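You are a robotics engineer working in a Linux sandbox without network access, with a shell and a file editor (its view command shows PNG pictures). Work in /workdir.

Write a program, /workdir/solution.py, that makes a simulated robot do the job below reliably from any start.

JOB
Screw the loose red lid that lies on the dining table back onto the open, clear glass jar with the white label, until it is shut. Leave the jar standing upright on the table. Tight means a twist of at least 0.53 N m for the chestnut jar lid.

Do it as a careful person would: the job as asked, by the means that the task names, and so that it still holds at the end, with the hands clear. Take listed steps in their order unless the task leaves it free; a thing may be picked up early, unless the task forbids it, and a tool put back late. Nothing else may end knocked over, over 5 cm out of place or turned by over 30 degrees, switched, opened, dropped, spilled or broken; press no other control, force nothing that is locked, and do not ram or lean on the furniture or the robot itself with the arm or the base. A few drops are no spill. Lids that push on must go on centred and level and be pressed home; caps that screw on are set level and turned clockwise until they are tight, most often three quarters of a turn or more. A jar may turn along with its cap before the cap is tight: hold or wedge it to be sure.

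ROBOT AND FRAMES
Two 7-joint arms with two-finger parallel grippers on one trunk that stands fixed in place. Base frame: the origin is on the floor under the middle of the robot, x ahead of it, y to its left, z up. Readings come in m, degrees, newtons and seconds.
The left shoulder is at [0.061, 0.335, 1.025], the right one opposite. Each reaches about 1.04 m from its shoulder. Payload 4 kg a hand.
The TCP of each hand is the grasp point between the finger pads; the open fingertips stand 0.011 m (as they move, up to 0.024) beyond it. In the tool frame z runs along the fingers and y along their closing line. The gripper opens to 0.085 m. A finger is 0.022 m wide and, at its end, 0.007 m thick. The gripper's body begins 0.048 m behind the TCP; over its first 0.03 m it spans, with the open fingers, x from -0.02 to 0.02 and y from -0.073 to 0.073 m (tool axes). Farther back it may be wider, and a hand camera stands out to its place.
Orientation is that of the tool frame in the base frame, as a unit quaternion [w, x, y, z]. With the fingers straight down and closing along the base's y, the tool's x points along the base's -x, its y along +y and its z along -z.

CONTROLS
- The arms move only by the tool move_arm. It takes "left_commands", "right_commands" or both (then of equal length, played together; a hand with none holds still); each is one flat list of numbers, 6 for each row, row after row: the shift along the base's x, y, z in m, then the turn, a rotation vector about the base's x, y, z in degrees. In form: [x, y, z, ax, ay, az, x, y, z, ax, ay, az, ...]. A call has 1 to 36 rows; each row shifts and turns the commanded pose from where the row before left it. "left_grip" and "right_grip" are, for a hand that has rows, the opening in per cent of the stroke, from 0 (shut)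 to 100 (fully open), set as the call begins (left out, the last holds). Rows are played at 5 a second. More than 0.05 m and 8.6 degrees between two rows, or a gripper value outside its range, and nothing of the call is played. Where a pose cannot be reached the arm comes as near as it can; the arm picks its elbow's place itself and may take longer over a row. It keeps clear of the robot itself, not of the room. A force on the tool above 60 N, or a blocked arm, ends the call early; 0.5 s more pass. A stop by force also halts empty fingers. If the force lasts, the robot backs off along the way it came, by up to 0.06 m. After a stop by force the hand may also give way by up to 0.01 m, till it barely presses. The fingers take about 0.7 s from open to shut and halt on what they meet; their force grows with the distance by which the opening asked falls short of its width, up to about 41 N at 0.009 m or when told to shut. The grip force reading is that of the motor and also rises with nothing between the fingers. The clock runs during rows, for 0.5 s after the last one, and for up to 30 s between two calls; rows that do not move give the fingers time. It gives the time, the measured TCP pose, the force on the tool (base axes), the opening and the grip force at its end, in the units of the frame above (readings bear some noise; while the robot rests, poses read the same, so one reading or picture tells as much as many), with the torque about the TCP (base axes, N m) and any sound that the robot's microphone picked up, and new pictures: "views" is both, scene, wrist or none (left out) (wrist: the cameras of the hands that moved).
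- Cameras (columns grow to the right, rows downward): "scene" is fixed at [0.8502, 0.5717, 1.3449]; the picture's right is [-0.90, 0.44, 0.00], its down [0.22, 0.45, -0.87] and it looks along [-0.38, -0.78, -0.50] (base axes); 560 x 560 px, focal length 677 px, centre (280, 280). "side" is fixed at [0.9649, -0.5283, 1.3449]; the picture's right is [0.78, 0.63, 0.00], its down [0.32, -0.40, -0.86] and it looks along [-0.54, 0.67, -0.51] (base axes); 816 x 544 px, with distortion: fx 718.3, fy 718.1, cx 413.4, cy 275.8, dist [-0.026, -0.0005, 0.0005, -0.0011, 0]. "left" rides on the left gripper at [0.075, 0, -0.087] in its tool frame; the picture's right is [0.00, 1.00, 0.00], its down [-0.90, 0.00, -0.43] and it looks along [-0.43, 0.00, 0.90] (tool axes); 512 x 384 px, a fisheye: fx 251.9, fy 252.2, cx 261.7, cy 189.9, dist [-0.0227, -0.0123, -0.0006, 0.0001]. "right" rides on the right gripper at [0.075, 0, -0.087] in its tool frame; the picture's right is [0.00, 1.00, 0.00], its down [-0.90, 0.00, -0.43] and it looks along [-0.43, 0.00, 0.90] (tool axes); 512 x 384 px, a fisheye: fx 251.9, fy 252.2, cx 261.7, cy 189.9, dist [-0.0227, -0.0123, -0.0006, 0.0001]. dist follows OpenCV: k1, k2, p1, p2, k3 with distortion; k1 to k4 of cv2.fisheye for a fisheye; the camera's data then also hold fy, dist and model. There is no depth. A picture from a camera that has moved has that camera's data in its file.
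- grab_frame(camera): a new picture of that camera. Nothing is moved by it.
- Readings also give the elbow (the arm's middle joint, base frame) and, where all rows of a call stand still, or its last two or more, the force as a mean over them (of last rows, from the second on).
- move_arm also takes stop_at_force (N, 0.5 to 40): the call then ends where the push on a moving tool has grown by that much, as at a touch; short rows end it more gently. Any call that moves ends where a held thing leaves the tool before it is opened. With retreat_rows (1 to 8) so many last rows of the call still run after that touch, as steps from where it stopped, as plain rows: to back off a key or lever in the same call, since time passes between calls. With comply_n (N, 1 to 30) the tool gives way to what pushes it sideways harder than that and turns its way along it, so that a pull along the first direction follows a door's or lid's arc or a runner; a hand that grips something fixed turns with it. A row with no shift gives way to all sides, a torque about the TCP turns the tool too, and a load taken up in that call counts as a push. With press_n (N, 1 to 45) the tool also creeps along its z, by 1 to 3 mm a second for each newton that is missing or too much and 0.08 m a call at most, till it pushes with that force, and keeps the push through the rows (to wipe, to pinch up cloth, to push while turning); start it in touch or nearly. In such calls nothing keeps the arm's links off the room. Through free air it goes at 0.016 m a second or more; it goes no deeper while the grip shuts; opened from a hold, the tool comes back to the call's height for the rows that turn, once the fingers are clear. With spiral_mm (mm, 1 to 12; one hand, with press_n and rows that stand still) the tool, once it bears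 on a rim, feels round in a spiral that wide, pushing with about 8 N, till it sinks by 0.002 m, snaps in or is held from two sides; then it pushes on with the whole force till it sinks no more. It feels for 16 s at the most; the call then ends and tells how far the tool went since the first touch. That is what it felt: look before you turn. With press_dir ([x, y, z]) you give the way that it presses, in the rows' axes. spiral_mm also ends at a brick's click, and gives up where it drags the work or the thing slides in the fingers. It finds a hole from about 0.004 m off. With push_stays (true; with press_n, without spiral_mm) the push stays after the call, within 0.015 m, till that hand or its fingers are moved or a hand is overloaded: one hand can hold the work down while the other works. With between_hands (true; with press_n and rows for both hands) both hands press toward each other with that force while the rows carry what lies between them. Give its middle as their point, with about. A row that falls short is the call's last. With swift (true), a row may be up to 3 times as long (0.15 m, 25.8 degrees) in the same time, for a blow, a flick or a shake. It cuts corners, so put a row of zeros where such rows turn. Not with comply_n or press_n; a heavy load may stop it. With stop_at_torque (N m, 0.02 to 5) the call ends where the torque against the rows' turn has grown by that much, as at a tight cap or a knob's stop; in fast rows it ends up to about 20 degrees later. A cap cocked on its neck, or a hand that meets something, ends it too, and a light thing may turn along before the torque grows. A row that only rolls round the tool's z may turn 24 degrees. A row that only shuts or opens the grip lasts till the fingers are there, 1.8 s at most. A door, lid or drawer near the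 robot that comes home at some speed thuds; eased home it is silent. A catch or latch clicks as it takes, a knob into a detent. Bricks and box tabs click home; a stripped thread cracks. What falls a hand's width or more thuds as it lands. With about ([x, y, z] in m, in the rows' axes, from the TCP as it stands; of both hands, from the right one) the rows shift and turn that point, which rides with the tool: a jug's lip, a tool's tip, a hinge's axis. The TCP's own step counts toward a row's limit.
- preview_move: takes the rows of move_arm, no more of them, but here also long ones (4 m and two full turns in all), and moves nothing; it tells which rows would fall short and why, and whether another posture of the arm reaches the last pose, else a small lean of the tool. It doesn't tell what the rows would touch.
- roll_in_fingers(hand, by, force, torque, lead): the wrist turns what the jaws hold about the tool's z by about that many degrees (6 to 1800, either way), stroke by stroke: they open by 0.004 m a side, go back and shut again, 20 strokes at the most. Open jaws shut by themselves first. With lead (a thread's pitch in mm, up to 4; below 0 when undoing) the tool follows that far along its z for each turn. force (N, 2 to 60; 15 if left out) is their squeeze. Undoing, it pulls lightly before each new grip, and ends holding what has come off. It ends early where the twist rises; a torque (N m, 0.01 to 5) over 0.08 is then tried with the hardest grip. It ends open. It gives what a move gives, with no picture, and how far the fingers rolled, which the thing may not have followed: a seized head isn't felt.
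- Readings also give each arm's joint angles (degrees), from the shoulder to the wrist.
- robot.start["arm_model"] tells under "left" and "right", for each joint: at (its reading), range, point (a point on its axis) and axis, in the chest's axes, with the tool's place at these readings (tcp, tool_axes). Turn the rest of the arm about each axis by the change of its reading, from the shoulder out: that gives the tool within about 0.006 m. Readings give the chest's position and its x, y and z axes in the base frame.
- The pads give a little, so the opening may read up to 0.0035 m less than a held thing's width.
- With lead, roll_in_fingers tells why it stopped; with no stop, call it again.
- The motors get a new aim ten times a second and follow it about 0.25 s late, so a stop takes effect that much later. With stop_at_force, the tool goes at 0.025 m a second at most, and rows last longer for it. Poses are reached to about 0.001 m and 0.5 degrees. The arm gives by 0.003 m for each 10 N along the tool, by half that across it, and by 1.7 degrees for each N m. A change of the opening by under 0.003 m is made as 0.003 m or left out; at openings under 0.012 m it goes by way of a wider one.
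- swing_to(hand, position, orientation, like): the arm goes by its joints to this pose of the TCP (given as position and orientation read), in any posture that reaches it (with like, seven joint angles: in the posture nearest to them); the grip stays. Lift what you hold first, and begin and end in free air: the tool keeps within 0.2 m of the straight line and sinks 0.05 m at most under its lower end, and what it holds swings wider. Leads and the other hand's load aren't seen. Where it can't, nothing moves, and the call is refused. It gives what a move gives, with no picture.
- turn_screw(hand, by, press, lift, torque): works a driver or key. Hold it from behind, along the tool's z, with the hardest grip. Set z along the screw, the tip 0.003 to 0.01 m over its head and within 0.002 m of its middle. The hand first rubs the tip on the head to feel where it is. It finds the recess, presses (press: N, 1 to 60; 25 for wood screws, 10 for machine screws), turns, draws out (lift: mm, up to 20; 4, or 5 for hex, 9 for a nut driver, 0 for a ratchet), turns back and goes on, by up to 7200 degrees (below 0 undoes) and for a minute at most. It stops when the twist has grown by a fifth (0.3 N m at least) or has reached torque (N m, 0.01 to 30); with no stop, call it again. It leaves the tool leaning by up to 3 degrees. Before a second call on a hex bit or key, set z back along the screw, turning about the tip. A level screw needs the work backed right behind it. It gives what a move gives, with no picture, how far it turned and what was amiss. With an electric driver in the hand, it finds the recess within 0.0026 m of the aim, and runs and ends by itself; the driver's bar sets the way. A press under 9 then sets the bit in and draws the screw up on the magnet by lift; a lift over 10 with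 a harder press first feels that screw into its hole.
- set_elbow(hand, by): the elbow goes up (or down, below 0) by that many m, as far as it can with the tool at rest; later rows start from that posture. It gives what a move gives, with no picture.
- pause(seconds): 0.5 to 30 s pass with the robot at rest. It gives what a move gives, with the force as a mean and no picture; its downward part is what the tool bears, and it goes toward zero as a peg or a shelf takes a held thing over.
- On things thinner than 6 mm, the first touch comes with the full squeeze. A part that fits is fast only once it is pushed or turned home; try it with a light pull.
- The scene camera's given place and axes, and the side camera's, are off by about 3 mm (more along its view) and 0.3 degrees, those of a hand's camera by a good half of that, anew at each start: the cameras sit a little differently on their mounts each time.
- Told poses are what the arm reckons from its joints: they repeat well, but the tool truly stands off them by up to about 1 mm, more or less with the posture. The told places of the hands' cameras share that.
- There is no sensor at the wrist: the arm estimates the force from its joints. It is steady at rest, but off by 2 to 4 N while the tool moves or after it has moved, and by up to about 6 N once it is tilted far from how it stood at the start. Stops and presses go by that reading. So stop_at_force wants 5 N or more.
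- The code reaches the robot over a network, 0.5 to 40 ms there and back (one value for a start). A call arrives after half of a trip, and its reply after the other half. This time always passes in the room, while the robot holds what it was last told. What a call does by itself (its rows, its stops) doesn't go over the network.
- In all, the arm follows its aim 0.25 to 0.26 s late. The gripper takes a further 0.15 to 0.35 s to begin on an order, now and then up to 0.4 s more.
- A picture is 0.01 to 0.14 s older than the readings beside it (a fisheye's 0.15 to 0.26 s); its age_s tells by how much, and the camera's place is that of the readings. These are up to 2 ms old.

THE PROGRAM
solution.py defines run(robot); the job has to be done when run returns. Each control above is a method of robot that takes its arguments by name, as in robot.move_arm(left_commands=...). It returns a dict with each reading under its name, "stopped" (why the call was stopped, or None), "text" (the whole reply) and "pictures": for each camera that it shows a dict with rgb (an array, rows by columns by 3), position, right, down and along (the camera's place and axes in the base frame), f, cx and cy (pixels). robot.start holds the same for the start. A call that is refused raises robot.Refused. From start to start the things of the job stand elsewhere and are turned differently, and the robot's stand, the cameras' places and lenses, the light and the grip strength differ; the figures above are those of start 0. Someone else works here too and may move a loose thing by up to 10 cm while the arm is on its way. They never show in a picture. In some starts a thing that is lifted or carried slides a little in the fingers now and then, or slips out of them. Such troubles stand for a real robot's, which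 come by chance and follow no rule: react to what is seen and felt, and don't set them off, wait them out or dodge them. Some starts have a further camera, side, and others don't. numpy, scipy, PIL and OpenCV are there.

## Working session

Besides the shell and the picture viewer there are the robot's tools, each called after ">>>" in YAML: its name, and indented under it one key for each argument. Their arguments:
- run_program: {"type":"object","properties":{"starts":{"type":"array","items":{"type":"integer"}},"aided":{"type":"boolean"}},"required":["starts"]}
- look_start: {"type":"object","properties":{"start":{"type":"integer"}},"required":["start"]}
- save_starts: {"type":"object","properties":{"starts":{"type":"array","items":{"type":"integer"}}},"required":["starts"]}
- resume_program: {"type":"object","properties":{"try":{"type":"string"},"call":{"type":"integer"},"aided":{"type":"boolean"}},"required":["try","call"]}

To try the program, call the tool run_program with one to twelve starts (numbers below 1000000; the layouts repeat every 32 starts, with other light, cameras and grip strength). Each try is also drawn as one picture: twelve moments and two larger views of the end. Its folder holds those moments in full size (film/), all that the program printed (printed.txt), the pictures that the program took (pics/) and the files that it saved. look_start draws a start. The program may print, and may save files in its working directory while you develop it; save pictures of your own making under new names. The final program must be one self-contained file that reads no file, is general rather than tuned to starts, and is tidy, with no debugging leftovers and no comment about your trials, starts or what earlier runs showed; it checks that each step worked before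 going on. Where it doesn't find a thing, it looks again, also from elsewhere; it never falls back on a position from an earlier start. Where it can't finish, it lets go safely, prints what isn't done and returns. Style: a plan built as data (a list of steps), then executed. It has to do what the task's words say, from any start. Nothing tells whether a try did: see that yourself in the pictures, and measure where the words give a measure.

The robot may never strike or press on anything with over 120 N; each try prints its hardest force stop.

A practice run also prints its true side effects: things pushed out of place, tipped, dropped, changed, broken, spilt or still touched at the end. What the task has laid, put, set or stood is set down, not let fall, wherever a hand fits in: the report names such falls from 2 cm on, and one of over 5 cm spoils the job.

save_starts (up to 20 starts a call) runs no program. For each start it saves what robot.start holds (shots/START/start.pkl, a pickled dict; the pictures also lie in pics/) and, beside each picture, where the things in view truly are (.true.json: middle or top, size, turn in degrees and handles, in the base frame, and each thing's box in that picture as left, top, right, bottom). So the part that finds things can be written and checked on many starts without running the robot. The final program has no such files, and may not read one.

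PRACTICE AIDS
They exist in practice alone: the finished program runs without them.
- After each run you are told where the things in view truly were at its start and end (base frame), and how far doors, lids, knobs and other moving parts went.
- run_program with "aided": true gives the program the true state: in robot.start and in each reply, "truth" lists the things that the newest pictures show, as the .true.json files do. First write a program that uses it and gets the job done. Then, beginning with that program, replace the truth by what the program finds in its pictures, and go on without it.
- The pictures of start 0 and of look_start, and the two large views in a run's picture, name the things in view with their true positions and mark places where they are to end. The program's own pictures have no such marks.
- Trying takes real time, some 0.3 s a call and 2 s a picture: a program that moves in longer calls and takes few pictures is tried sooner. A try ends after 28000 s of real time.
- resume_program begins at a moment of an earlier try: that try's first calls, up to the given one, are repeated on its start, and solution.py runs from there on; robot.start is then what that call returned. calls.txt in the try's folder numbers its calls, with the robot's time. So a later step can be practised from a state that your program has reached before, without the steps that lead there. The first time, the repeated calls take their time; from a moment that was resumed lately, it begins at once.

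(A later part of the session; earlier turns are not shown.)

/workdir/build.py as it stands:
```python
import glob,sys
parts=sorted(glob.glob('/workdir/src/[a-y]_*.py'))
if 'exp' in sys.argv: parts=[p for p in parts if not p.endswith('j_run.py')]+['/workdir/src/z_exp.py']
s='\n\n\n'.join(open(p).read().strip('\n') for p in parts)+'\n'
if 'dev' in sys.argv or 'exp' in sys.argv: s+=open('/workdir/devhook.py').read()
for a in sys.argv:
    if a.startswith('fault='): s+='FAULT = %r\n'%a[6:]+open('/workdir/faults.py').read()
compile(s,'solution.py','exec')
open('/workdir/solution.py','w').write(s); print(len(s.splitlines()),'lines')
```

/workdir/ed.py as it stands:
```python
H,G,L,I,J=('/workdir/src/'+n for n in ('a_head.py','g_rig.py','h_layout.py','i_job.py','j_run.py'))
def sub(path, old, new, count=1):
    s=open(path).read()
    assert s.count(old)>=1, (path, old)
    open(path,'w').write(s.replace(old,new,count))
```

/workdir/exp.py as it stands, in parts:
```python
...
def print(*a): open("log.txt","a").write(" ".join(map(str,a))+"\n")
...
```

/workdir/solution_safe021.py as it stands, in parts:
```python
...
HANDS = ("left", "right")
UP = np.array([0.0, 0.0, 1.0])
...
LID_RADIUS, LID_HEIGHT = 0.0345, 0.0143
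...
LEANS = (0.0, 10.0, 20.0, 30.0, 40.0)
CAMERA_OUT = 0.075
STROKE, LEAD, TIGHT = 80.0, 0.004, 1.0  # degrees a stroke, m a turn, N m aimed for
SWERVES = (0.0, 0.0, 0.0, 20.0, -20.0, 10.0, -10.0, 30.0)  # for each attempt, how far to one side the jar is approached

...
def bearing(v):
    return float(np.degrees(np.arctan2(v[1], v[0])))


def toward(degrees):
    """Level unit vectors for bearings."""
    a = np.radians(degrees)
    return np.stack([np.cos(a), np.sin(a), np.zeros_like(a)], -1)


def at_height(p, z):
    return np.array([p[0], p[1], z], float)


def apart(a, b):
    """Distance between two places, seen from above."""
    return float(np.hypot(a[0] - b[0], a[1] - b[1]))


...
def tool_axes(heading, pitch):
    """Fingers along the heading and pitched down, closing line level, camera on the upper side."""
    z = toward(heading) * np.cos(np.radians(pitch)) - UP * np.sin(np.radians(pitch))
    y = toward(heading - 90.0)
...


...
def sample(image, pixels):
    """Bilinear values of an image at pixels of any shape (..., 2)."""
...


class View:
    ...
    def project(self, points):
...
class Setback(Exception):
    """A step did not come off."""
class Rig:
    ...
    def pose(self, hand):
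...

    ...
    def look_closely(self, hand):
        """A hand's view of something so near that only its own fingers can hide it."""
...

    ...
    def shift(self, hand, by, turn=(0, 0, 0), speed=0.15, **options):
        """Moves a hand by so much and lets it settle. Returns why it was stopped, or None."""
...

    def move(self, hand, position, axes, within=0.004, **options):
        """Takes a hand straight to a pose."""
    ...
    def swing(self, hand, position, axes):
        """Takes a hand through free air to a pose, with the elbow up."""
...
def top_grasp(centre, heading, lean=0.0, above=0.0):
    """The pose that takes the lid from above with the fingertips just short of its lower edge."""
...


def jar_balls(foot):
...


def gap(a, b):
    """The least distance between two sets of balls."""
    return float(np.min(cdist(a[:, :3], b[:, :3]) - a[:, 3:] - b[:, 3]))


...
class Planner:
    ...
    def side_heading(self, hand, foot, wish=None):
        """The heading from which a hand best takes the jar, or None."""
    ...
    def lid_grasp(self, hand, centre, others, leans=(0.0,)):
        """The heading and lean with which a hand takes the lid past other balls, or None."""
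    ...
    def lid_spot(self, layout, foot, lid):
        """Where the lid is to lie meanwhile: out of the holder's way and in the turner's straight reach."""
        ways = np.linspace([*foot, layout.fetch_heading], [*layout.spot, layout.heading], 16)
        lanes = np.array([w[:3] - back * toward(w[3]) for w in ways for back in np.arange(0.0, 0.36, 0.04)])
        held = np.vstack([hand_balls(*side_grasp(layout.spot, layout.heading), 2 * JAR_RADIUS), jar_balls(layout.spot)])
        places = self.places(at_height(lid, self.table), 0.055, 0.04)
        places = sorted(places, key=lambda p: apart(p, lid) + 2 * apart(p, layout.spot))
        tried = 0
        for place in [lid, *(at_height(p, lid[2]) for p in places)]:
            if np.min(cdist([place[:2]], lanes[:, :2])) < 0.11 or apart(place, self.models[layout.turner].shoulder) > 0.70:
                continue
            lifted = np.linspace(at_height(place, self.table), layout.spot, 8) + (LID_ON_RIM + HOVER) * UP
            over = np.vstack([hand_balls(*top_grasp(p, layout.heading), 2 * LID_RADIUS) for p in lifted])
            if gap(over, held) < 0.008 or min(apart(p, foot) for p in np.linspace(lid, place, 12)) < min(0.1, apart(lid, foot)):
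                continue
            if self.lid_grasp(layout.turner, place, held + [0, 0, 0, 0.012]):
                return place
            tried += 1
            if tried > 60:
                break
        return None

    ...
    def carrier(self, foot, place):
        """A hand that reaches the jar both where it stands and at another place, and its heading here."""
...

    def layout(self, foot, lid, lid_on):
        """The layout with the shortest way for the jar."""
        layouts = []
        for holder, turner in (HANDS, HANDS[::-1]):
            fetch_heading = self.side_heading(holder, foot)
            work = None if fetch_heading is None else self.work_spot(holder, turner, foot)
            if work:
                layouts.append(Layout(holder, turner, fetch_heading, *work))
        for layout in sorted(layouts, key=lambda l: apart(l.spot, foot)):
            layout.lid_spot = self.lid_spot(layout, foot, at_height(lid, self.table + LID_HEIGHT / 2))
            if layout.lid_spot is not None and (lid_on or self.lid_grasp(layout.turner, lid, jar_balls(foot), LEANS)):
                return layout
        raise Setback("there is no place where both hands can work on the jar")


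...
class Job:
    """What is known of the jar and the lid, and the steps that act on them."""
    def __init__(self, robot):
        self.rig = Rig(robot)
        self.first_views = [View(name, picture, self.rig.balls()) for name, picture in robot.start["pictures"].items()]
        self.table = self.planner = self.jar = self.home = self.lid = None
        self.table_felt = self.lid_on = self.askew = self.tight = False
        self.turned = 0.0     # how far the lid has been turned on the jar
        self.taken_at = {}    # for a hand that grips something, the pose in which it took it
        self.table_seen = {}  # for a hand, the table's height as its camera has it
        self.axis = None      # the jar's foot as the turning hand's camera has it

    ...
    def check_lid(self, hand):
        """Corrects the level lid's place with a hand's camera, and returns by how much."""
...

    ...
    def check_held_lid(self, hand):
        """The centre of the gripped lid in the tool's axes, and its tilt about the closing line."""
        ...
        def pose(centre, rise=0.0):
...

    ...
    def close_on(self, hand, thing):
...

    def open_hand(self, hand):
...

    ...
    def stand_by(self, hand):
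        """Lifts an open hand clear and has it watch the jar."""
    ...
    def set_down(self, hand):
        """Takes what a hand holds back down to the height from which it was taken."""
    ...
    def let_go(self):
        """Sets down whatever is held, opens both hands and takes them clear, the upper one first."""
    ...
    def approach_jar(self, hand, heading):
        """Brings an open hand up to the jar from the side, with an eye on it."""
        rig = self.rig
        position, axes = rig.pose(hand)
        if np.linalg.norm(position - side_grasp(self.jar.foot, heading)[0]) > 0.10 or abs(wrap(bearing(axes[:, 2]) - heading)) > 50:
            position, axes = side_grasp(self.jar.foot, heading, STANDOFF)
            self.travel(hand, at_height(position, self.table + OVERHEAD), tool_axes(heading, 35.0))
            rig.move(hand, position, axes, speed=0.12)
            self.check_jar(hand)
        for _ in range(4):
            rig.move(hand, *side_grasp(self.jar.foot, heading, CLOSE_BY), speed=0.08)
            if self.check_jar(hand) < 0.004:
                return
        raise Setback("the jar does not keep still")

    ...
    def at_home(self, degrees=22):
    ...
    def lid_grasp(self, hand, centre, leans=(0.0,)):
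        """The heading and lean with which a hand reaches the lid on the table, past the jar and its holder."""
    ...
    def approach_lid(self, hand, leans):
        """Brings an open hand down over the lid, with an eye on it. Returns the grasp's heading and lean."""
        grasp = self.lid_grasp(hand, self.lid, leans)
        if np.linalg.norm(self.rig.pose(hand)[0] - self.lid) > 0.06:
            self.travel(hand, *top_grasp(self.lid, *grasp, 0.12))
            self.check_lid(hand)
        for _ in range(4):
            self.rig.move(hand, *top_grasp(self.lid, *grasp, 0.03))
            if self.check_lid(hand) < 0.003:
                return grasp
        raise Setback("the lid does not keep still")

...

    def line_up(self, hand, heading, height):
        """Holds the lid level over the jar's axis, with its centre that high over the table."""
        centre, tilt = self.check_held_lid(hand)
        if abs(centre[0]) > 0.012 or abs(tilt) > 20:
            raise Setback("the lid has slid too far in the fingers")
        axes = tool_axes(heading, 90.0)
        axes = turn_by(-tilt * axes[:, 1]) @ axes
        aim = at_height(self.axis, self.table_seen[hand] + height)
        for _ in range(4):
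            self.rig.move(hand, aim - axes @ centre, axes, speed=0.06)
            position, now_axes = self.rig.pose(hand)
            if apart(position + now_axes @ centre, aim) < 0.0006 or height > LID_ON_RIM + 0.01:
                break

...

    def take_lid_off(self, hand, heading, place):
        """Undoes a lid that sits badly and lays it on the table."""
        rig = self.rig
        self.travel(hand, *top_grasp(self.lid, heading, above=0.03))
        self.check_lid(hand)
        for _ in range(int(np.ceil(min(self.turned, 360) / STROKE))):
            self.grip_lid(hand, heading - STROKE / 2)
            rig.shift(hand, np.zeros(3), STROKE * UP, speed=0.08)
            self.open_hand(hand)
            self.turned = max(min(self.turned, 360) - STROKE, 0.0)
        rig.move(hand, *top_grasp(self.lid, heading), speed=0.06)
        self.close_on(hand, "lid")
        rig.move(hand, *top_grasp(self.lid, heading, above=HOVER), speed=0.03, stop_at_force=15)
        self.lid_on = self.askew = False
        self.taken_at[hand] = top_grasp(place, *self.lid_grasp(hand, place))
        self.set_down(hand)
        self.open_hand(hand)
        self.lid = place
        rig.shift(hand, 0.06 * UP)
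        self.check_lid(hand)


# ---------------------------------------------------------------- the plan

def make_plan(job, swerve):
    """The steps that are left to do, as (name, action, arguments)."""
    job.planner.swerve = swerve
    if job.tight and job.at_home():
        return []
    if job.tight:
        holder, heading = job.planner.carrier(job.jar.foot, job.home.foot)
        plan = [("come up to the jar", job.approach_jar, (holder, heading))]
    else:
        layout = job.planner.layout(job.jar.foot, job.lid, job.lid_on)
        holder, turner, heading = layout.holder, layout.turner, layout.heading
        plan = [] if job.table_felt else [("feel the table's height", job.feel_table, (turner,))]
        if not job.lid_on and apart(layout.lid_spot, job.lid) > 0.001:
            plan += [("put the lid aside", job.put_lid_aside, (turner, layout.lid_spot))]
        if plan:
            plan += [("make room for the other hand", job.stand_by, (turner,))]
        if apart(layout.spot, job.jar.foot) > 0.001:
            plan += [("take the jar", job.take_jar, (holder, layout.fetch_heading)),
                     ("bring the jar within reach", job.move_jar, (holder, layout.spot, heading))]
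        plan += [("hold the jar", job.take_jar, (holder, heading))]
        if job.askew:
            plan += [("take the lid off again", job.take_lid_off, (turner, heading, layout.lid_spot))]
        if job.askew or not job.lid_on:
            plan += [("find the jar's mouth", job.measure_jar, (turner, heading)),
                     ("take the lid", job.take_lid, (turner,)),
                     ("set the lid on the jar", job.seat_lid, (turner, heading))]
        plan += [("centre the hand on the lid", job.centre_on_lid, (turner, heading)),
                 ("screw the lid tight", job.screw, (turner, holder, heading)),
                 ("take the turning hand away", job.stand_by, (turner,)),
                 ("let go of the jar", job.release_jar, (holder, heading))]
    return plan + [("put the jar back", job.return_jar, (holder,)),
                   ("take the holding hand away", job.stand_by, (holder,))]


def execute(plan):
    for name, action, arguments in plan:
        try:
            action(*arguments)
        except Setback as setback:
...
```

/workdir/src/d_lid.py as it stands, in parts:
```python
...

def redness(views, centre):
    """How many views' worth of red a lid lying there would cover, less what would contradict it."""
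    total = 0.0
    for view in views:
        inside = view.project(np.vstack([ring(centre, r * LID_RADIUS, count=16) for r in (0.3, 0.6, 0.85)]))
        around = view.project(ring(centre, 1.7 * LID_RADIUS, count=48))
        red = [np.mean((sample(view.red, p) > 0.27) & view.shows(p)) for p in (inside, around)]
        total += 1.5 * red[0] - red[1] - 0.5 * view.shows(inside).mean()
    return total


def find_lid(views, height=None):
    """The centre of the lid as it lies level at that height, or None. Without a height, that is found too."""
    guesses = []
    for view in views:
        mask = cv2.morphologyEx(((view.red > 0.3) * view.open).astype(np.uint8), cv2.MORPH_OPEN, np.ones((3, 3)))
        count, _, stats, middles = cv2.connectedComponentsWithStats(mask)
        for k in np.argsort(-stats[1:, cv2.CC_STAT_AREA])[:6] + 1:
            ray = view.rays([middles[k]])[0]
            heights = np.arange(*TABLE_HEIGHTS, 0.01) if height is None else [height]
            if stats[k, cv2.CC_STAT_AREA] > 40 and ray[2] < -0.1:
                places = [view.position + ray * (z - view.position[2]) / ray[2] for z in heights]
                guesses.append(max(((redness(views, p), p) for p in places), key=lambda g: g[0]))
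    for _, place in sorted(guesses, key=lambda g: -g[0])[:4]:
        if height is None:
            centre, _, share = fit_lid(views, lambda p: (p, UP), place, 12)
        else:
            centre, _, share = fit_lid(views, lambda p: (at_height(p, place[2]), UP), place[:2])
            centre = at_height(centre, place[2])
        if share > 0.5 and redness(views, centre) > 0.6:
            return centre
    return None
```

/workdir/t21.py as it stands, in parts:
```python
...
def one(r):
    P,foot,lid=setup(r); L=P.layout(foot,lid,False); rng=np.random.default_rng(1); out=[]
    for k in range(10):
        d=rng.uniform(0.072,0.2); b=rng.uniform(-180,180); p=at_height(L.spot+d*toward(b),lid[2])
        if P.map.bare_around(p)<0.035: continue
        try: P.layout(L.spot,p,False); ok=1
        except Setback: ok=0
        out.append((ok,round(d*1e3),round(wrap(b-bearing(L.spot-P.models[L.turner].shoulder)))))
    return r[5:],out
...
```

```bash
cd /workdir; rm -rf src_bak023; cp -r src src_bak023; python3 - <<'E'
from ed import *
D='/workdir/src/d_lid.py'
sub(D,'''def redness(views, centre):''','''def shows_hollow(view, centre):
    """Whether the lid lies top down, when its far inner wall shows as a dark band between middle and rim."""
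    spokes = LID_RADIUS * toward(bearing(centre - view.position) + np.arange(-60.0, 61.0, 5.0))
    middle, band, *rim = (sample(view.rgb, view.project(centre + LID_HEIGHT / 2 * UP + r * spokes))[:, 0]
                          for r in (0.25, 0.8, 0.9, 0.93, 0.96, 0.99))
    return np.median(band) < 0.87 * min(np.median(middle), np.median(np.max(rim, 0)))


def redness(views, centre):''')
sub(H,'''CAMERA_OUT = 0.075
''','''CAMERA_OUT = 0.075
MEETING = (0.69, 0.0)  # where the hands can face each other
''')
sub(H,'''SWERVES = (0.0, 0.0, 0.0, 20.0, -20.0, 10.0, -10.0, 30.0)  # for each attempt, how far to one side the jar is approached''',
'''SWERVES = (0, 0, 0, 20, 0, -20, 0, 10, -10, 30)  # for each round, how far to one side the jar is approached''')
sub(L,'''def gap(a, b):''','''def lane(foot, heading, goal, goal_heading):
    """Points on the table over which the jar and the hand pass between two places."""
    stops = np.linspace([*foot, heading], [*goal, goal_heading], 16)
    return np.array([(stop[:3] - back * toward(stop[3]))[:2] for stop in stops for back in np.arange(0.0, 0.36, 0.04)])


def gap(a, b):''')
sub(L,'''        ways = np.linspace([*foot, layout.fetch_heading], [*layout.spot, layout.heading], 16)
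        lanes = np.array([w[:3] - back * toward(w[3]) for w in ways for back in np.arange(0.0, 0.36, 0.04)])
''','''        way = lane(foot, layout.fetch_heading, layout.spot, layout.heading)
''')
sub(L,'''np.min(cdist([place[:2]], lanes[:, :2])) < 0.11''','''cdist([place[:2]], way).min() < 0.11''')
sub(L,'''        """The layout with the shortest way for the jar."""''','''        """The layout with the shortest way for the jar, or None."""''')
sub(L,'''        raise Setback("there is no place where both hands can work on the jar")''','''        return None

    def refuge(self, foot, lid):
        """A hand that can carry the jar away from a lid that it hems in, its heading, the new place and heading."""
        for least in (0.2, 0.3):
            places = [p for p in self.places(foot, 0.065, 0.05) if apart(p, lid) > least][:60:4]
            for hand in sorted(HANDS, key=lambda h: apart(foot, self.models[h].shoulder)):
                here = self.side_heading(hand, foot)
                for place in places if here is not None else []:
                    there = self.side_heading(hand, place)
                    if (there is not None
                            and cdist([lid[:2]], lane(foot, here, place, there)).min() > min(0.085, apart(foot, lid) - 0.002)
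                            and self.layout(place, lid, False)):
                        return hand, here, place, there
        raise Setback("there is no place where both hands can work on the jar")

    def resting_place(self, hand, foot):
        """A bare place between the hands, away from the jar, where a hand can lay the lid down."""
        for place in self.places(at_height(MEETING, self.table), 0.055, 0.0) + LID_HEIGHT / 2 * UP:
            if (apart(place, foot) > 0.16 and apart(place, self.models[hand].shoulder) < 0.69
                    and self.lid_grasp(hand, place, jar_balls(foot))):
                return place
        raise Setback("there is no place to lay the lid down")''')
sub(I,'''self.table_felt = self.lid_on = self.askew = self.tight = False''','''self.table_felt = self.upturned = self.lid_on = self.askew = self.tight = False''')
sub(I,'''            if self.check_lid(hand) < 0.003:
                return grasp''','''            if self.check_lid(hand) < 0.003:
                self.upturned = shows_hollow(self.rig.look_closely(hand)[0], self.lid)
                return grasp''')
sub(I,'''    def line_up(self, hand, heading, height):''','''    def lay_lid_down(self, hand, place):
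        self.taken_at[hand] = top_grasp(place, *self.lid_grasp(hand, place))
        self.set_down(hand)
        self.open_hand(hand)
        self.lid = place
        self.rig.shift(hand, 0.06 * UP)
        self.check_lid(hand)

    def hand_lid_over(self, giver, taker, place):
        """Holds the upturned lid out to the other hand, which takes it by its top and brings it over a place."""
        rig = self.rig
        if not self.upturned:
            raise Setback("the lid lies top up after all")
        rig.shift(giver, 0.2 * UP)
        rig.swing(giver, at_height(MEETING, self.table + 0.26), tool_axes(-90.0 if giver == "left" else 90.0, 0.0))
        position, axes = rig.pose(giver)
        centre, back = position + axes @ self.check_held_lid(giver)[0], axes[:, 2]
        facing = np.column_stack([-toward(0.0), np.cross(back, toward(0.0)), -back])
        grasp = centre + top_grasp(np.zeros(3), 0.0)[0][2] * back
        heading, _ = self.lid_grasp(taker, place)
        rig.swing(taker, grasp + 0.08 * back, facing)
        rig.move(taker, grasp, facing, speed=0.04, within=0.002)
        self.close_on(taker, "lid")
        self.taken_at[taker] = top_grasp(place, heading)
        self.open_hand(giver)
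        self.upturned = False
        rig.shift(giver, -0.1 * back)
        self.stand_by(giver)
        rig.swing(taker, *top_grasp(place, heading, above=0.2))

    def line_up(self, hand, heading, height):''')
sub(I,'''        rig = self.rig
        position, axes = rig.pose(hand)
        self.table_seen[hand] =''','''        rig = self.rig
        if self.upturned:
            raise Setback("the lid lies top down")
        position, axes = rig.pose(hand)
        self.table_seen[hand] =''')
sub(I,'''        self.lid_on = self.askew = False
        self.taken_at[hand] = top_grasp(place, *self.lid_grasp(hand, place))
        self.set_down(hand)
        self.open_hand(hand)
        self.lid = place
        rig.shift(hand, 0.06 * UP)
        self.check_lid(hand)''','''        self.lid_on = self.askew = False
        self.lay_lid_down(hand, place)''')
open(J,'w').write('''# ---------------------------------------------------------------- the plan

def freeing_steps(job):
    """Steps that take the jar away from a lid that lies too near it to be reached."""
    hand, here, place, there = job.planner.refuge(job.jar.foot, job.lid)
    return [("take the jar", job.take_jar, (hand, here)),
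            ("carry the jar away from the lid", job.move_jar, (hand, place, there)),
            ("let go of the jar", job.release_jar, (hand, there)),
            ("take the hand away", job.stand_by, (hand,))]


def clearing_steps(job, layout):
    """Steps that leave the lid out of the holder's way, where the turner can take it from straight above."""
    steps = [] if job.table_felt else [("feel the table's height", job.feel_table, (layout.turner,))]
    if not job.lid_on and apart(layout.lid_spot, job.lid) > 0.001:
        steps += [("put the lid aside", job.put_lid_aside, (layout.turner, layout.lid_spot))]
    return steps + [("make room for the other hand", job.stand_by, (layout.turner,))] if steps else []


def righting_steps(job, layout):
    """Steps that turn a lid over that lies top down."""
    place = job.planner.resting_place(layout.holder, job.jar.foot)
    return [("take the lid", job.take_lid, (layout.turner,)),
            ("hand the lid over", job.hand_lid_over, (layout.turner, layout.holder, place)),
            ("lay the lid down", job.lay_lid_down, (layout.holder, place)),
            ("take the hand away", job.stand_by, (layout.holder,))]


def shutting_steps(job, layout):
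    """Steps that get the lid onto the jar and screw it tight."""
    holder, turner, heading = layout.holder, layout.turner, layout.heading
    steps = []
    if apart(layout.spot, job.jar.foot) > 0.001:
        steps += [("take the jar", job.take_jar, (holder, layout.fetch_heading)),
                  ("bring the jar within reach", job.move_jar, (holder, layout.spot, heading))]
    steps += [("hold the jar", job.take_jar, (holder, heading))]
    if job.askew:
        steps += [("take the lid off again", job.take_lid_off, (turner, heading)),
                  ("lay the lid down", job.lay_lid_down, (turner, layout.lid_spot))]
    if job.askew or not job.lid_on:
        steps += [("find the jar's mouth", job.measure_jar, (turner, heading)),
                  ("take the lid", job.take_lid, (turner,)),
                  ("set the lid on the jar", job.seat_lid, (turner, heading))]
    return steps + [("centre the hand on the lid", job.centre_on_lid, (turner, heading)),
                    ("screw the lid tight", job.screw, (turner, holder, heading)),
                    ("take the turning hand away", job.stand_by, (turner,)),
                    ("let go of the jar", job.release_jar, (holder, heading))]


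def returning_steps(job, hand):
    return [("put the jar back", job.return_jar, (hand,)),
            ("take the holding hand away", job.stand_by, (hand,))]


def make_plan(job):
    """The steps to do next, as (name, action, arguments)."""
    if job.tight and job.at_home():
        return []
    if job.tight:
        hand, heading = job.planner.carrier(job.jar.foot, job.home.foot)
        return [("come up to the jar", job.approach_jar, (hand, heading))] + returning_steps(job, hand)
    layout = job.planner.layout(job.jar.foot, job.lid, job.lid_on)
    if layout is None:
        return freeing_steps(job)
    if job.upturned and not job.lid_on:
        return clearing_steps(job, layout) + righting_steps(job, layout)
    return clearing_steps(job, layout) + shutting_steps(job, layout) + returning_steps(job, layout.holder)


def execute(plan):
    for name, action, arguments in plan:
        try:
            action(*arguments)
        except Setback as setback:
            raise Setback(f"{name}: {setback}") from None


def run(robot):
    job = Job(robot)
    for swerve in SWERVES:
        try:
            execute([("look over the table", job.survey, ())])
            job.planner.swerve = swerve
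            execute(make_plan(job))
            if job.tight:
                print("Done: the lid is tight and the jar stands in its place.")
                return
        except Setback as setback:
            print(f"Setback - {setback}")
            job.let_go()
    print("Not done: " + ("the jar is shut, but not back as it stood." if job.tight else "the lid is not screwed tight."))
''')
sub(I,'''    def take_lid_off(self, hand, heading, place):
        """Undoes a lid that sits badly and lays it on the table."""''','''    def take_lid_off(self, hand, heading):
        """Undoes a lid that sits badly and lifts it off."""''')
sub(I,'''        self.lid_on = self.askew = False
        self.lay_lid_down(hand, place)''','''        self.lid_on = self.askew = False''')
E
sed -i 's/try: P.layout(L.spot,p,False); ok=1/try: ok=1 if P.layout(L.spot,p,False) else P.refuge(L.spot,p) and 1/' t21.py; time OMP_NUM_THREADS=1 python3 t21.py
```

```text
019_start10 9 []
019_start17 9 []
019_start18 9 []
019_start19 9 []
019_start2 9 []
019_start20 9 []
019_start22 8 []
019_start23 8 []
020_start15 9 []
020_start19 9 []
020_start21 8 []
020_start25 9 []
020_start26 9 []
020_start27 9 []
020_start28 9 []
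020_start29 9 []
020_start3 9 []
020_start30 7 []
020_start31 9 []
020_start32 9 []
175 175
real	0m32.746s
user	1m1.113s
sys	0m0.714s
```

```bash
cd /workdir; python3 - <<'E'
from ed import *
sub(L,'''        """A bare place between the hands, away from the jar, where a hand can lay the lid down."""
        for place in self.places(at_height(MEETING, self.table), 0.055, 0.0) + LID_HEIGHT / 2 * UP:
            if (apart(place, foot) > 0.16 and apart(place, self.models[hand].shoulder) < 0.69
                    and self.lid_grasp(hand, place, jar_balls(foot))):
                return place
''','''        """A bare place between the hands and away from the jar where a hand can lay the lid, and its heading."""
        for place in self.places(at_height(MEETING, self.table), 0.055, 0.0) + LID_HEIGHT / 2 * UP:
            if apart(place, foot) > 0.16 and apart(place, self.models[hand].shoulder) < 0.69:
                grasp = self.lid_grasp(hand, place, jar_balls(foot))
                if grasp:
                    return place, grasp[0]
''')
sub(I,'''def hand_lid_over(self, giver, taker, place):''','''def hand_lid_over(self, giver, taker, place, heading):''')
sub(I,'''        heading, _ = self.lid_grasp(taker, place)
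''','')
sub(J,'''    place = job.planner.resting_place''','''    place, heading = job.planner.resting_place''')
sub(J,'''(layout.turner, layout.holder, place))''','''(layout.turner, layout.holder, place, heading))''')
E
python3 build.py dev fault=drop_at15
```

```text
1406 lines
```

>>> run_program:
  starts: [2,7]
  aided: true

```text
start 2: the program ran to its end; ended at 534 s after 379 calls; force stops 0; side effects: nut jar was pushed out of place; picture: runs/024_start2/film.png
truly, at the start (base frame, m): chestnut jar middle [0.761, -0.086, 0.8], turned 151.0 degrees; chestnut jar lid middle [0.742, 0.036, 0.757], turned -45.0 degrees
truly, at the end (base frame, m): chestnut jar middle [0.599, 0.108, 0.8], turned 162.0 degrees; chestnut jar lid middle [0.716, 0.099, 0.757], turned -129.0 degrees
truly, parts that move: cartridge lock lever slides from 0 (shut) to 24 (open) mm: 0 at the start, 0 to 0 on the way, 0 at the end; table stove knob turns from 0 (shut) to 140 (open) degrees: 0 at the start, 0 to 0 on the way, 0 at the end; cartridge cover turns from 0 (shut) to 110 (open) degrees: -0 at the start, -0 to -0 on the way, -0 at the end
Setback - set the lid on the jar: the lid is not in the fingers as it should be
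Setback - hold the jar: the jar is no longer where it stood
Setback - hand the lid over: the left hand found no way to its aim
Setback - hand the lid over: the left hand found no way to its aim
Setback - hand the lid over: the fingers did not close on the lid
Setback - hand the lid over: the left hand found no way to its aim
Setback - hand the lid over: the left hand found no way to its aim
Setback - hand the lid over: the lid is not in the fingers as it should be
Setback - hand the lid over: the lid lies top up after all
Setback - hold the jar: the jar is no longer where it stood
Not done: the lid is not screwed tight.

start 7: the program ran to its end; ended at 622 s after 426 calls; force stops 0; side effects: none; picture: runs/024_start7/film.png
truly, at the start (base frame, m): chestnut jar middle [0.684, -0.053, 0.8], turned 157.0 degrees
truly, at the end (base frame, m): chestnut jar middle [0.684, -0.052, 0.8], turned 160.0 degrees; chestnut jar lid middle [0.684, -0.052, 0.846], turned 164.0 degrees
truly, parts that move: cartridge lock lever slides from 0 (shut) to 24 (open) mm: 0 at the start, 0 to 0 on the way, 0 at the end; table stove knob turns from 0 (shut) to 140 (open) degrees: 0 at the start, 0 to 0 on the way, 0 at the end; cartridge cover turns from 0 (shut) to 110 (open) degrees: -0 at the start, -0 to -0 on the way, -0 at the end
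Setback - set the lid on the jar: the lid is not in the fingers as it should be
Setback - set the lid on the jar: the lid lies top down
Setback - hand the lid over: the left hand found no way to its aim
Setback - hand the lid over: the left hand found no way to its aim
Setback - hand the lid over: the left hand found no way to its aim
Setback - hand the lid over: the left hand found no way to its aim
Setback - hand the lid over: the right hand has no posture for its aim
Done: the lid is tight and the jar stands in its place.
```

```bash
cd /workdir; f=runs/024_start2/log.txt; grep -n "REFUSED" $f | cut -c1-300 | head -3; n=$(grep -n "the jar is no longer" $f | head -1 | cut -d: -f1); sed -n "$((n-12)),$((n))p" $f | cut -c1-250; echo; n=$(grep -n "did not close on the lid" $f | head -1 | cut -d: -f1); sed -n "$((n-12)),$((n+12))p" $f | cut -c1-290
```

```text
205:  #134 swing_to REFUSED it found no way there; nothing moved
206:  #135 swing_to REFUSED it found no way there; nothing moved
207:  #136 swing_to REFUSED it found no way there; nothing moved
  #101 t148.6 move_   d[ 0.1 -0.3 -0.5 -0.2 -0.1 -0.1] n3 l p[0.4403 0.1625 1.0081] hd-24.1 pt48.7 rl-0.1 F[0.2 1.8 1.3] T[-0.11 -0.01 -0.26] w0.0853   jar [0.682, 0.054, 0.8] y159 t0 | jar lid [0.731, 0.159, 0.757] y-48 t180
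> take_jar right 32.16270990059946
> approach_jar right 32.16270990059946
  #102 t150.3 move_   d[ 86.6  31.2 -70.1   0.8  -1.9  -2.5] n6 r p[ 0.5637 -0.0185  0.939 ] hd32.2 pt35.1 rl0.4 F[ 1.1 -2.1 -0.2] T[ 0.28 -0.14  0.29] w0.0853   jar [0.682, 0.054, 0.8] y159 t0 | jar lid [0.731, 0.159, 0.757] y-48 t180
  #103 t152.6 move_   d[  -0.5    0.1 -118.6   13.7  -21.     0. ] n7 r p[ 0.563  -0.0187  0.8204] hd32.3 pt9.8 rl-0.3 F[ 1.3 -2.1  0.4] T[ 0.04 -0.02  0.37] w0.0853   jar [0.682, 0.054, 0.8] y159 t0 | jar lid [0.731, 0.159, 0.757] y-48 t180
  #104 t152.6 grab_ {'camera': 'right'}    jar [0.682, 0.054, 0.8] y159 t0 | jar lid [0.731, 0.159, 0.757] y-48 t180
= check_jar 0.006799724553638016 jar [0.6862 0.0577 0.7491] -18 lid [0.7304 0.1599 0.7531] axis 
  #105 t154.6 move_   d[ 60.7  37.1 -11.3  -0.4   0.   -0.1] n7 r p[0.6228 0.0186 0.8092] hd31.9 pt10.2 rl0.2 F[ 1.5 -2.9  0.3] T[ 0.23 -0.06  0.32] w0.0853   jar [0.599, 0.108, 0.8] y162 t0 | jar lid [0.731, 0.159, 0.757] y-48 t180
  #106 t154.6 grab_ {'camera': 'right'}    jar [0.599, 0.108, 0.8] y162 t0 | jar lid [0.731, 0.159, 0.757] y-48 t180
  #107 t154.6 grab_ {'camera': 'scene'}    jar [0.599, 0.108, 0.8] y162 t0 | jar lid [0.731, 0.159, 0.757] y-48 t180
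  #108 t154.6 grab_ {'camera': 'left'}    jar [0.599, 0.108, 0.8] y162 t0 | jar lid [0.731, 0.159, 0.757] y-48 t180
  #109 t154.6 grab_ {'camera': 'side'}    jar [0.599, 0.108, 0.8] y162 t0 | jar lid [0.731, 0.159, 0.757] y-48 t180
!! check_jar the jar is no longer where it stood

  #189 t252.6 move_   d[ -1.3   0.6 -26.3  -0.   -0.   -0.1] n5 l p[0.7312 0.1634 0.7683] hd-14.4 pt89.9 rl-0.0 F[-1.1  2.3 -2.1] T[-0.26 -0.04 -0.01] w0.0853   jar [0.599, 0.108, 0.8] y162 t0 | jar lid [0.733, 0.161, 0.757] y-40 t180
  #190 t254.2 move_ {'left_grip': 0}  d[0. 0. 0. 0. 0. 0.] n1 l p[0.7312 0.1634 0.7684] hd-14.4 pt89.9 rl-0.1 F[-1.2  2.3 -2.1] T[-0.26 -0.05 -0.01] w0.0689   jar [0.599, 0.108, 0.8] y162 t0 | jar lid [0.734, 0.163, 0.757] y-40 t180
> hand_lid_over left right [0.46   0.22   0.7661] 54.18724139328449
  #191 t256.8 move_   d[  0.   0. 200.   0.   0.   0.] n9 l p[0.7306 0.1635 0.9684] hd-14.4 pt89.9 rl-0.1 F[0.4 0.9 0.9] T[-0.15 -0.15 -0.16] w0.0689   jar [0.599, 0.108, 0.8] y162 t0 | jar lid [0.733, 0.163, 0.958] y-40 t180
  #192 t268.0 swing   l p[0.6897 0.0003 1.0089] hd-89.8 pt0.0 rl0.2 F[-2.3 -0.2 -0.8] T[-0.25 -0.15  0.23] w0.0689 q[ -1.  65.  -6.  63.  93. -85. -52.]   jar [0.599, 0.108, 0.8] y162 t0 | jar lid [0.69, -0.011, 1.004] y175 t88
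  #193 t269.1 move_   d[ 0.3 -0.3  0.2  0.  -0.2 -0.2] n3 l p[ 0.6905 -0.0007  1.0092] hd269.7 pt0.1 rl-0.2 F[-2.7 -0.9  0.4] T[-0.28 -0.12  0.25] w0.0689   jar [0.599, 0.108, 0.8] y162 t0 | jar lid [0.691, -0.012, 1.004] y175 t88
  #194 t269.1 grab_ {'camera': 'left'}    jar [0.599, 0.108, 0.8] y162 t0 | jar lid [0.691, -0.012, 1.004] y175 t88
= check_held_lid (array([-0.0087,  0.0007,  0.017 ]), 0.0) jar [0.5972 0.1093 0.7491] -19 lid [0.7313 0.1629 0.7497] axis 
  #195 t274.6 swing   r p[ 0.6891 -0.1095  0.9996] hd44.9 pt-44.9 rl57.3 F[ 1.4 -1.8  0.8] T[ 0.09 -0.19  0.14] w0.0853 q[ -8.  67.  -1.  61.  96. -96.  38.]   jar [0.599, 0.108, 0.8] y162 t0 | jar lid [0.691, -0.011, 1.005] y174 t87
  #196 t275.7 move_   d[ 0.1 -0.2  0.7  0.  -0.1  0.1] n3 r p[ 0.689  -0.1093  1.001 ] hd44.9 pt-44.9 rl57.3 F[ 1.1 -3.2 -0.3] T[ 0.22 -0.21  0.14] w0.0853   jar [0.599, 0.108, 0.8] y162 t0 | jar lid [0.691, -0.011, 1.005] y174 t87
  #197 t278.6 move_   d[ 0.6 79.6 -0.5  0.  -0.1  0.1] n12 r p[ 0.69   -0.03    1.0002] hd44.9 pt-44.9 rl57.3 F[ 1.8 -3.6 -1.4] T[ 0.4  -0.19  0.06] w0.0853   jar [0.599, 0.108, 0.8] y162 t0 | jar lid [0.691, -0.011, 1.005] y174 t87
  #198 t280.4 move_ {'right_grip': 0}  d[0. 0. 0. 0. 0. 0.] n1 r p[ 0.6921 -0.0373  0.991 ] hd134.8 pt45.2 rl57.3 F[  1.2 -10.5  -3.3] T[ 0.31 -0.1  -0.03] w0.0213   jar [0.599, 0.108, 0.8] y162 t0 | jar lid [0.693, -0.006, 1.013] y167 t84
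!! hand_lid_over the fingers did not close on the lid
> let_go
> set_down right
  #199 t282.1 move_ {'right_grip': 100}  d[0. 0. 0. 0. 0. 0.] n1 r p[ 0.6904 -0.03    0.9996] hd-26.5 pt-116.6 rl57.3 F[ 2.5 -3.5 -0.2] T[ 0.29 -0.21  0.24] w0.0853   jar [0.599, 0.108, 0.8] y162 t0 | jar lid [0.691, -0.011, 1.005] y168 t85
> stand_by right
  #200 t288.7 swing   r p[ 0.3827 -0.0679  1.0088] hd39.8 pt47.1 rl0.1 F[ 1.7 -0.4 -0.8] T[0.32 0.08 0.05] w0.0853 q[ 41.  -4.   2. 136.  -8.   5.  10.]   jar [0.599, 0.108, 0.8] y162 t0 | jar lid [0.691, -0.011, 1.005] y169 t85
  #201 t289.8 move_   d[ 0.3  0.2  0.3 -0.1  0.2 -0.2] n3 r p[ 0.3829 -0.0678  1.0089] hd39.3 pt47.5 rl0.1 F[ 1.  -1.2 -1.4] T[0.33 0.   0.06] w0.0853   jar [0.599, 0.108, 0.8] y162 t0 | jar lid [0.691, -0.011, 1.005] y169 t85
> set_down left
  #202 t293.8 move_   d[ 40.8 163.6 -70.2  75.7  58.5  58.9] n17 l p[0.731  0.1632 0.9384] hd-14.5 pt89.9 rl-0.1 F[-0.2  1.4  0.5] T[-0.18 -0.01 -0.01] w0.0689   jar [0.599, 0.108, 0.8] y162 t0 | jar lid [0.724, 0.165, 0.928] y-40 t177
  #203 t295.9 move_   d[   0.2    0.2 -158.    -0.    -0.     0.1] n8 l p[0.7308 0.1631 0.781 ] hd-14.6 pt89.9 rl-0.0 F[-0.2  1.6 -0.7] T[-0.11 -0.17  0.02] w0.0689   jar [0.599, 0.108, 0.8] y162 t0 | jar lid [0.724, 0.165, 0.77] y-40 t177
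  #204 t297.7 move_ {'stop_at_force': 10}  d[  0.    0.  -12.6   0.    0.    0. ] n6 l p[0.7313 0.1631 0.7695] hd-14.5 pt90.0 rl0.0 F[-0.1  0.6  2.7] T[-0.13 -0.14  0.01] w0.0689   jar [0.599, 0.108, 0.8] y162 t0 | jar lid [0.724, 0.165, 0.759] y-40 t177
  #205 t298.8 move_ {'left_grip': 100}  d[0. 0. 0. 0. 0. 0.] n1 l p[0.731  0.1633 0.7677] hd-14.5 pt90.0 rl0.0 F[-0.7  2.5  0.4] T[-0.38 -0.1  -0.13] w0.0848   jar [0.599, 0.108, 0.8] y162 t0 | jar lid [0.724, 0.165, 0.757] y-40 t180
> stand_by left
```

```bash
cd /workdir; f=runs/024_start7/log.txt; n=$(grep -n "has no posture" $f | head -1 | cut -d: -f1); sed -n "$((n-22)),$((n+10))p" $f | cut -c1-290
```

```text
  #267 t369.3 grab_ {'camera': 'left'}    jar [0.686, 0.057, 0.8] y166 t0 | jar lid [0.726, 0.167, 0.757] y-46 t180
= check_lid 0.0007123473116066221 jar [0.6891 0.0566 0.7497] -12 lid [0.7271 0.1691 0.7584] axis 
  #268 t369.3 grab_ {'camera': 'left'}    jar [0.686, 0.057, 0.8] y166 t0 | jar lid [0.726, 0.167, 0.757] y-46 t180
  #269 t371.1 move_   d[  0.1  -0.1 -32.6   0.   -0.   -0.3] n6 l p[0.727  0.1697 0.7693] hd30.9 pt90.3 rl0.4 F[-0.4 -1.  -0.7] T[ 0.21 -0.01  0.04] w0.0851   jar [0.686, 0.057, 0.8] y166 t0 | jar lid [0.726, 0.167, 0.757] y-46 t180
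  #270 t373.0 move_ {'left_grip': 0}  d[0. 0. 0. 0. 0. 0.] n1 l p[0.727  0.1697 0.7693] hd30.9 pt90.3 rl0.4 F[-0.2 -0.9 -0.8] T[0.2  0.01 0.04] w0.0688   jar [0.686, 0.057, 0.8] y166 t0 | jar lid [0.725, 0.169, 0.757] y-46 t180
> hand_lid_over left right [0.55   0.145  0.7584] 44.41040566465385
  #271 t375.3 move_   d[  0.   0. 200.   0.   0.   0.] n9 l p[0.7273 0.1694 0.9693] hd30.9 pt90.3 rl0.4 F[-1.1 -0.4 -0.2] T[ 0.01 -0.07  0.03] w0.0688   jar [0.686, 0.057, 0.8] y166 t0 | jar lid [0.726, 0.168, 0.957] y-46 t180
  #272 swing_to REFUSED it found no way there; nothing moved
  #273 swing_to REFUSED it found no way there; nothing moved
  #274 t386.7 swing   l p[ 0.6905 -0.      1.0098] hd-89.9 pt0.2 rl-0.1 F[ 0.1  1.4 -2.1] T[-0.22 -0.12 -0.22] w0.0688 q[ -1.  65.  -6.  62.  93. -85. -52.]   jar [0.686, 0.057, 0.8] y166 t0 | jar lid [0.69, -0.012, 1.005] y180 t88
  #275 t387.9 move_   d[-0.5  0.  -0.1 -0.2  0.1 -0.1] n3 l p[ 0.6895 -0.0001  1.0095] hd-89.9 pt-0.2 rl-0.1 F[-0.4  1.6 -2. ] T[-0.26 -0.14 -0.2 ] w0.0688   jar [0.686, 0.057, 0.8] y166 t0 | jar lid [0.689, -0.012, 1.005] y180 t88
  #276 t387.9 grab_ {'camera': 'left'}    jar [0.686, 0.057, 0.8] y166 t0 | jar lid [0.689, -0.012, 1.005] y180 t88
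= check_held_lid (array([-0.0049, -0.0024,  0.0128]), 0.0) jar [0.6891 0.0566 0.7497] -12 lid [0.7271 0.1691 0.7584] axis 
  #277 t393.3 swing   r p[ 0.692  -0.1053  1.0048] hd123.6 pt33.8 rl57.3 F[-0.3 -0.2  2.3] T[-0.33  0.03  0.14] w0.0851 q[ -9.  66.  -2.  60.  96. -95.  37.]   jar [0.686, 0.057, 0.8] y166 t0 | jar lid [0.689, -0.012, 1.005] y180 t88
  #278 t394.5 move_   d[ 0.1  0.3  0.3 -0.1 -0.2  0.3] n3 r p[ 0.6921 -0.1051  1.0048] hd236.5 pt146.1 rl57.3 F[-1.6  0.7  1.5] T[-0.27  0.02 -0.06] w0.0851   jar [0.686, 0.057, 0.8] y166 t0 | jar lid [0.689, -0.012, 1.005] y180 t88
  #279 t397.6 move_   d[-0.2 80.1 -0.1 -0.1  0.2 -0.3] n13 r p[ 0.6922 -0.0245  1.0051] hd213.6 pt123.8 rl57.3 F[0.6 0.  2.2] T[-0.43 -0.1   0.18] w0.0851   jar [0.686, 0.057, 0.8] y166 t0 | jar lid [0.689, -0.012, 1.005] y180 t88
  #280 t399.5 move_ {'right_grip': 0}  d[0. 0. 0. 0. 0. 0.] n1 r p[ 0.6922 -0.0248  1.0054] hd213.6 pt123.8 rl57.3 F[0.8 0.6 1.7] T[-0.34 -0.1   0.21] w0.0709   jar [0.686, 0.057, 0.8] y166 t0 | jar lid [0.689, -0.012, 1.005] y180 t88
  #281 t400.6 move_ {'left_grip': 100}  d[0. 0. 0. 0. 0. 0.] n1 l p[0.6895 0.     1.0095] hd-89.9 pt-0.2 rl-0.1 F[-0.3  0.7 -3.4] T[-0.5  -0.18 -0.22] w0.0851   jar [0.686, 0.057, 0.8] y166 t0 | jar lid [0.689, -0.012, 1.005] y180 t88
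  #282 t402.4 move_   d[ -0.2 100.   -0.4   0.    0.    0. ] n6 l p[0.6894 0.1003 1.0091] hd-89.8 pt-0.2 rl-0.1 F[-0.4  2.5 -2.5] T[-0.34 -0.01 -0.18] w0.0847   jar [0.686, 0.057, 0.8] y166 t0 | jar lid [0.689, -0.012, 1.005] y180 t88
> stand_by left
  #283 t408.4 swing   l p[0.4417 0.1652 1.0098] hd-23.6 pt48.3 rl-0.2 F[-0.6 -1.2 -1.3] T[ 0.05 -0.22 -0.06] w0.0851 q[ 22.  -4.  -1. 134.  -3.   8.   4.]   jar [0.686, 0.057, 0.8] y166 t0 | jar lid [0.689, -0.012, 1.005] y180 t88
  #284 t409.6 move_   d[ 0.5  0.3 -0.1 -0.3 -0.  -0.2] n3 l p[0.443  0.1657 1.0101] hd-24.1 pt48.1 rl0.2 F[ 0.1 -0.6 -0.2] T[ 0.03 -0.02 -0.05] w0.0847   jar [0.686, 0.057, 0.8] y166 t0 | jar lid [0.689, -0.012, 1.005] y180 t88
!! hand_lid_over the right hand has no posture for its aim
> let_go
> set_down left
  #285 t410.3 move_ {'left_grip': 100}  d[0. 0. 0. 0. 0. 0.] n1 l p[0.443  0.1657 1.0101] hd-24.1 pt48.1 rl0.2 F[ 0.1 -0.4 -0.5] T[ 0.   -0.05 -0.07] w0.0847   jar [0.686, 0.057, 0.8] y166 t0 | jar lid [0.689, -0.012, 1.005] y180 t88
> stand_by left
  #286 t411.3 swing   l p[0.443  0.1657 1.0101] hd-24.1 pt48.1 rl0.2 F[ 0.  -0.4 -0.2] T[ 0.   -0.03 -0.07] w0.0847 q[ 26.  -4.   4. 135. -10.   8.  11.]   jar [0.686, 0.057, 0.8] y166 t0 | jar lid [0.689, -0.012, 1.005] y180 t88
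  #287 t412.4 move_   d[-0.8 -0.2 -0.4  0.2 -0.   0.3] n3 l p[0.4419 0.1655 1.0096] hd-23.6 pt48.3 rl-0.2 F[-1.  -0.7 -0.1] T[ 0.1  -0.09 -0.07] w0.0851   jar [0.686, 0.057, 0.8] y166 t0 | jar lid [0.689, -0.012, 1.005] y180 t88
> set_down right
  #288 t417.8 move_   d[-142.2  169.7  -65.7  -40.7  101.  -101.7] n21 r p[0.5493 0.1446 0.9386] hd44.0 pt89.6 rl0.2 F[-0.4 -0.8  1.9] T[-0.05  0.    0.17] w0.0692   jar [0.686, 0.057, 0.8] y166 t0 | jar lid [0.551, 0.147, 0.926] y17 t1
  #289 t419.9 move_   d[   0.7    0.4 -156.2   -0.2    0.4    0.4] n8 r p[0.5499 0.1453 0.7824] hd44.6 pt90.1 rl-0.0 F[-0.8  0.1  1.4] T[-0.23  0.01  0.19] w0.0692   jar [0.686, 0.057, 0.8] y166 t0 | jar lid [0.551, 0.147, 0.77] y17 t1
  #290 t421.5 move_ {'stop_at_force': 10}  d[  0.   0. -12.   0.   0.   0.] n5 r p[0.5497 0.1457 0.7711] hd44.6 pt90.1 rl-0.0 F[-0.2 -0.4  0.9] T[-0.15  0.28  0.18] w0.0692   jar [0.686, 0.057, 0.8] y166 t0 | jar lid [0.552, 0.148, 0.759] y17 t1
```

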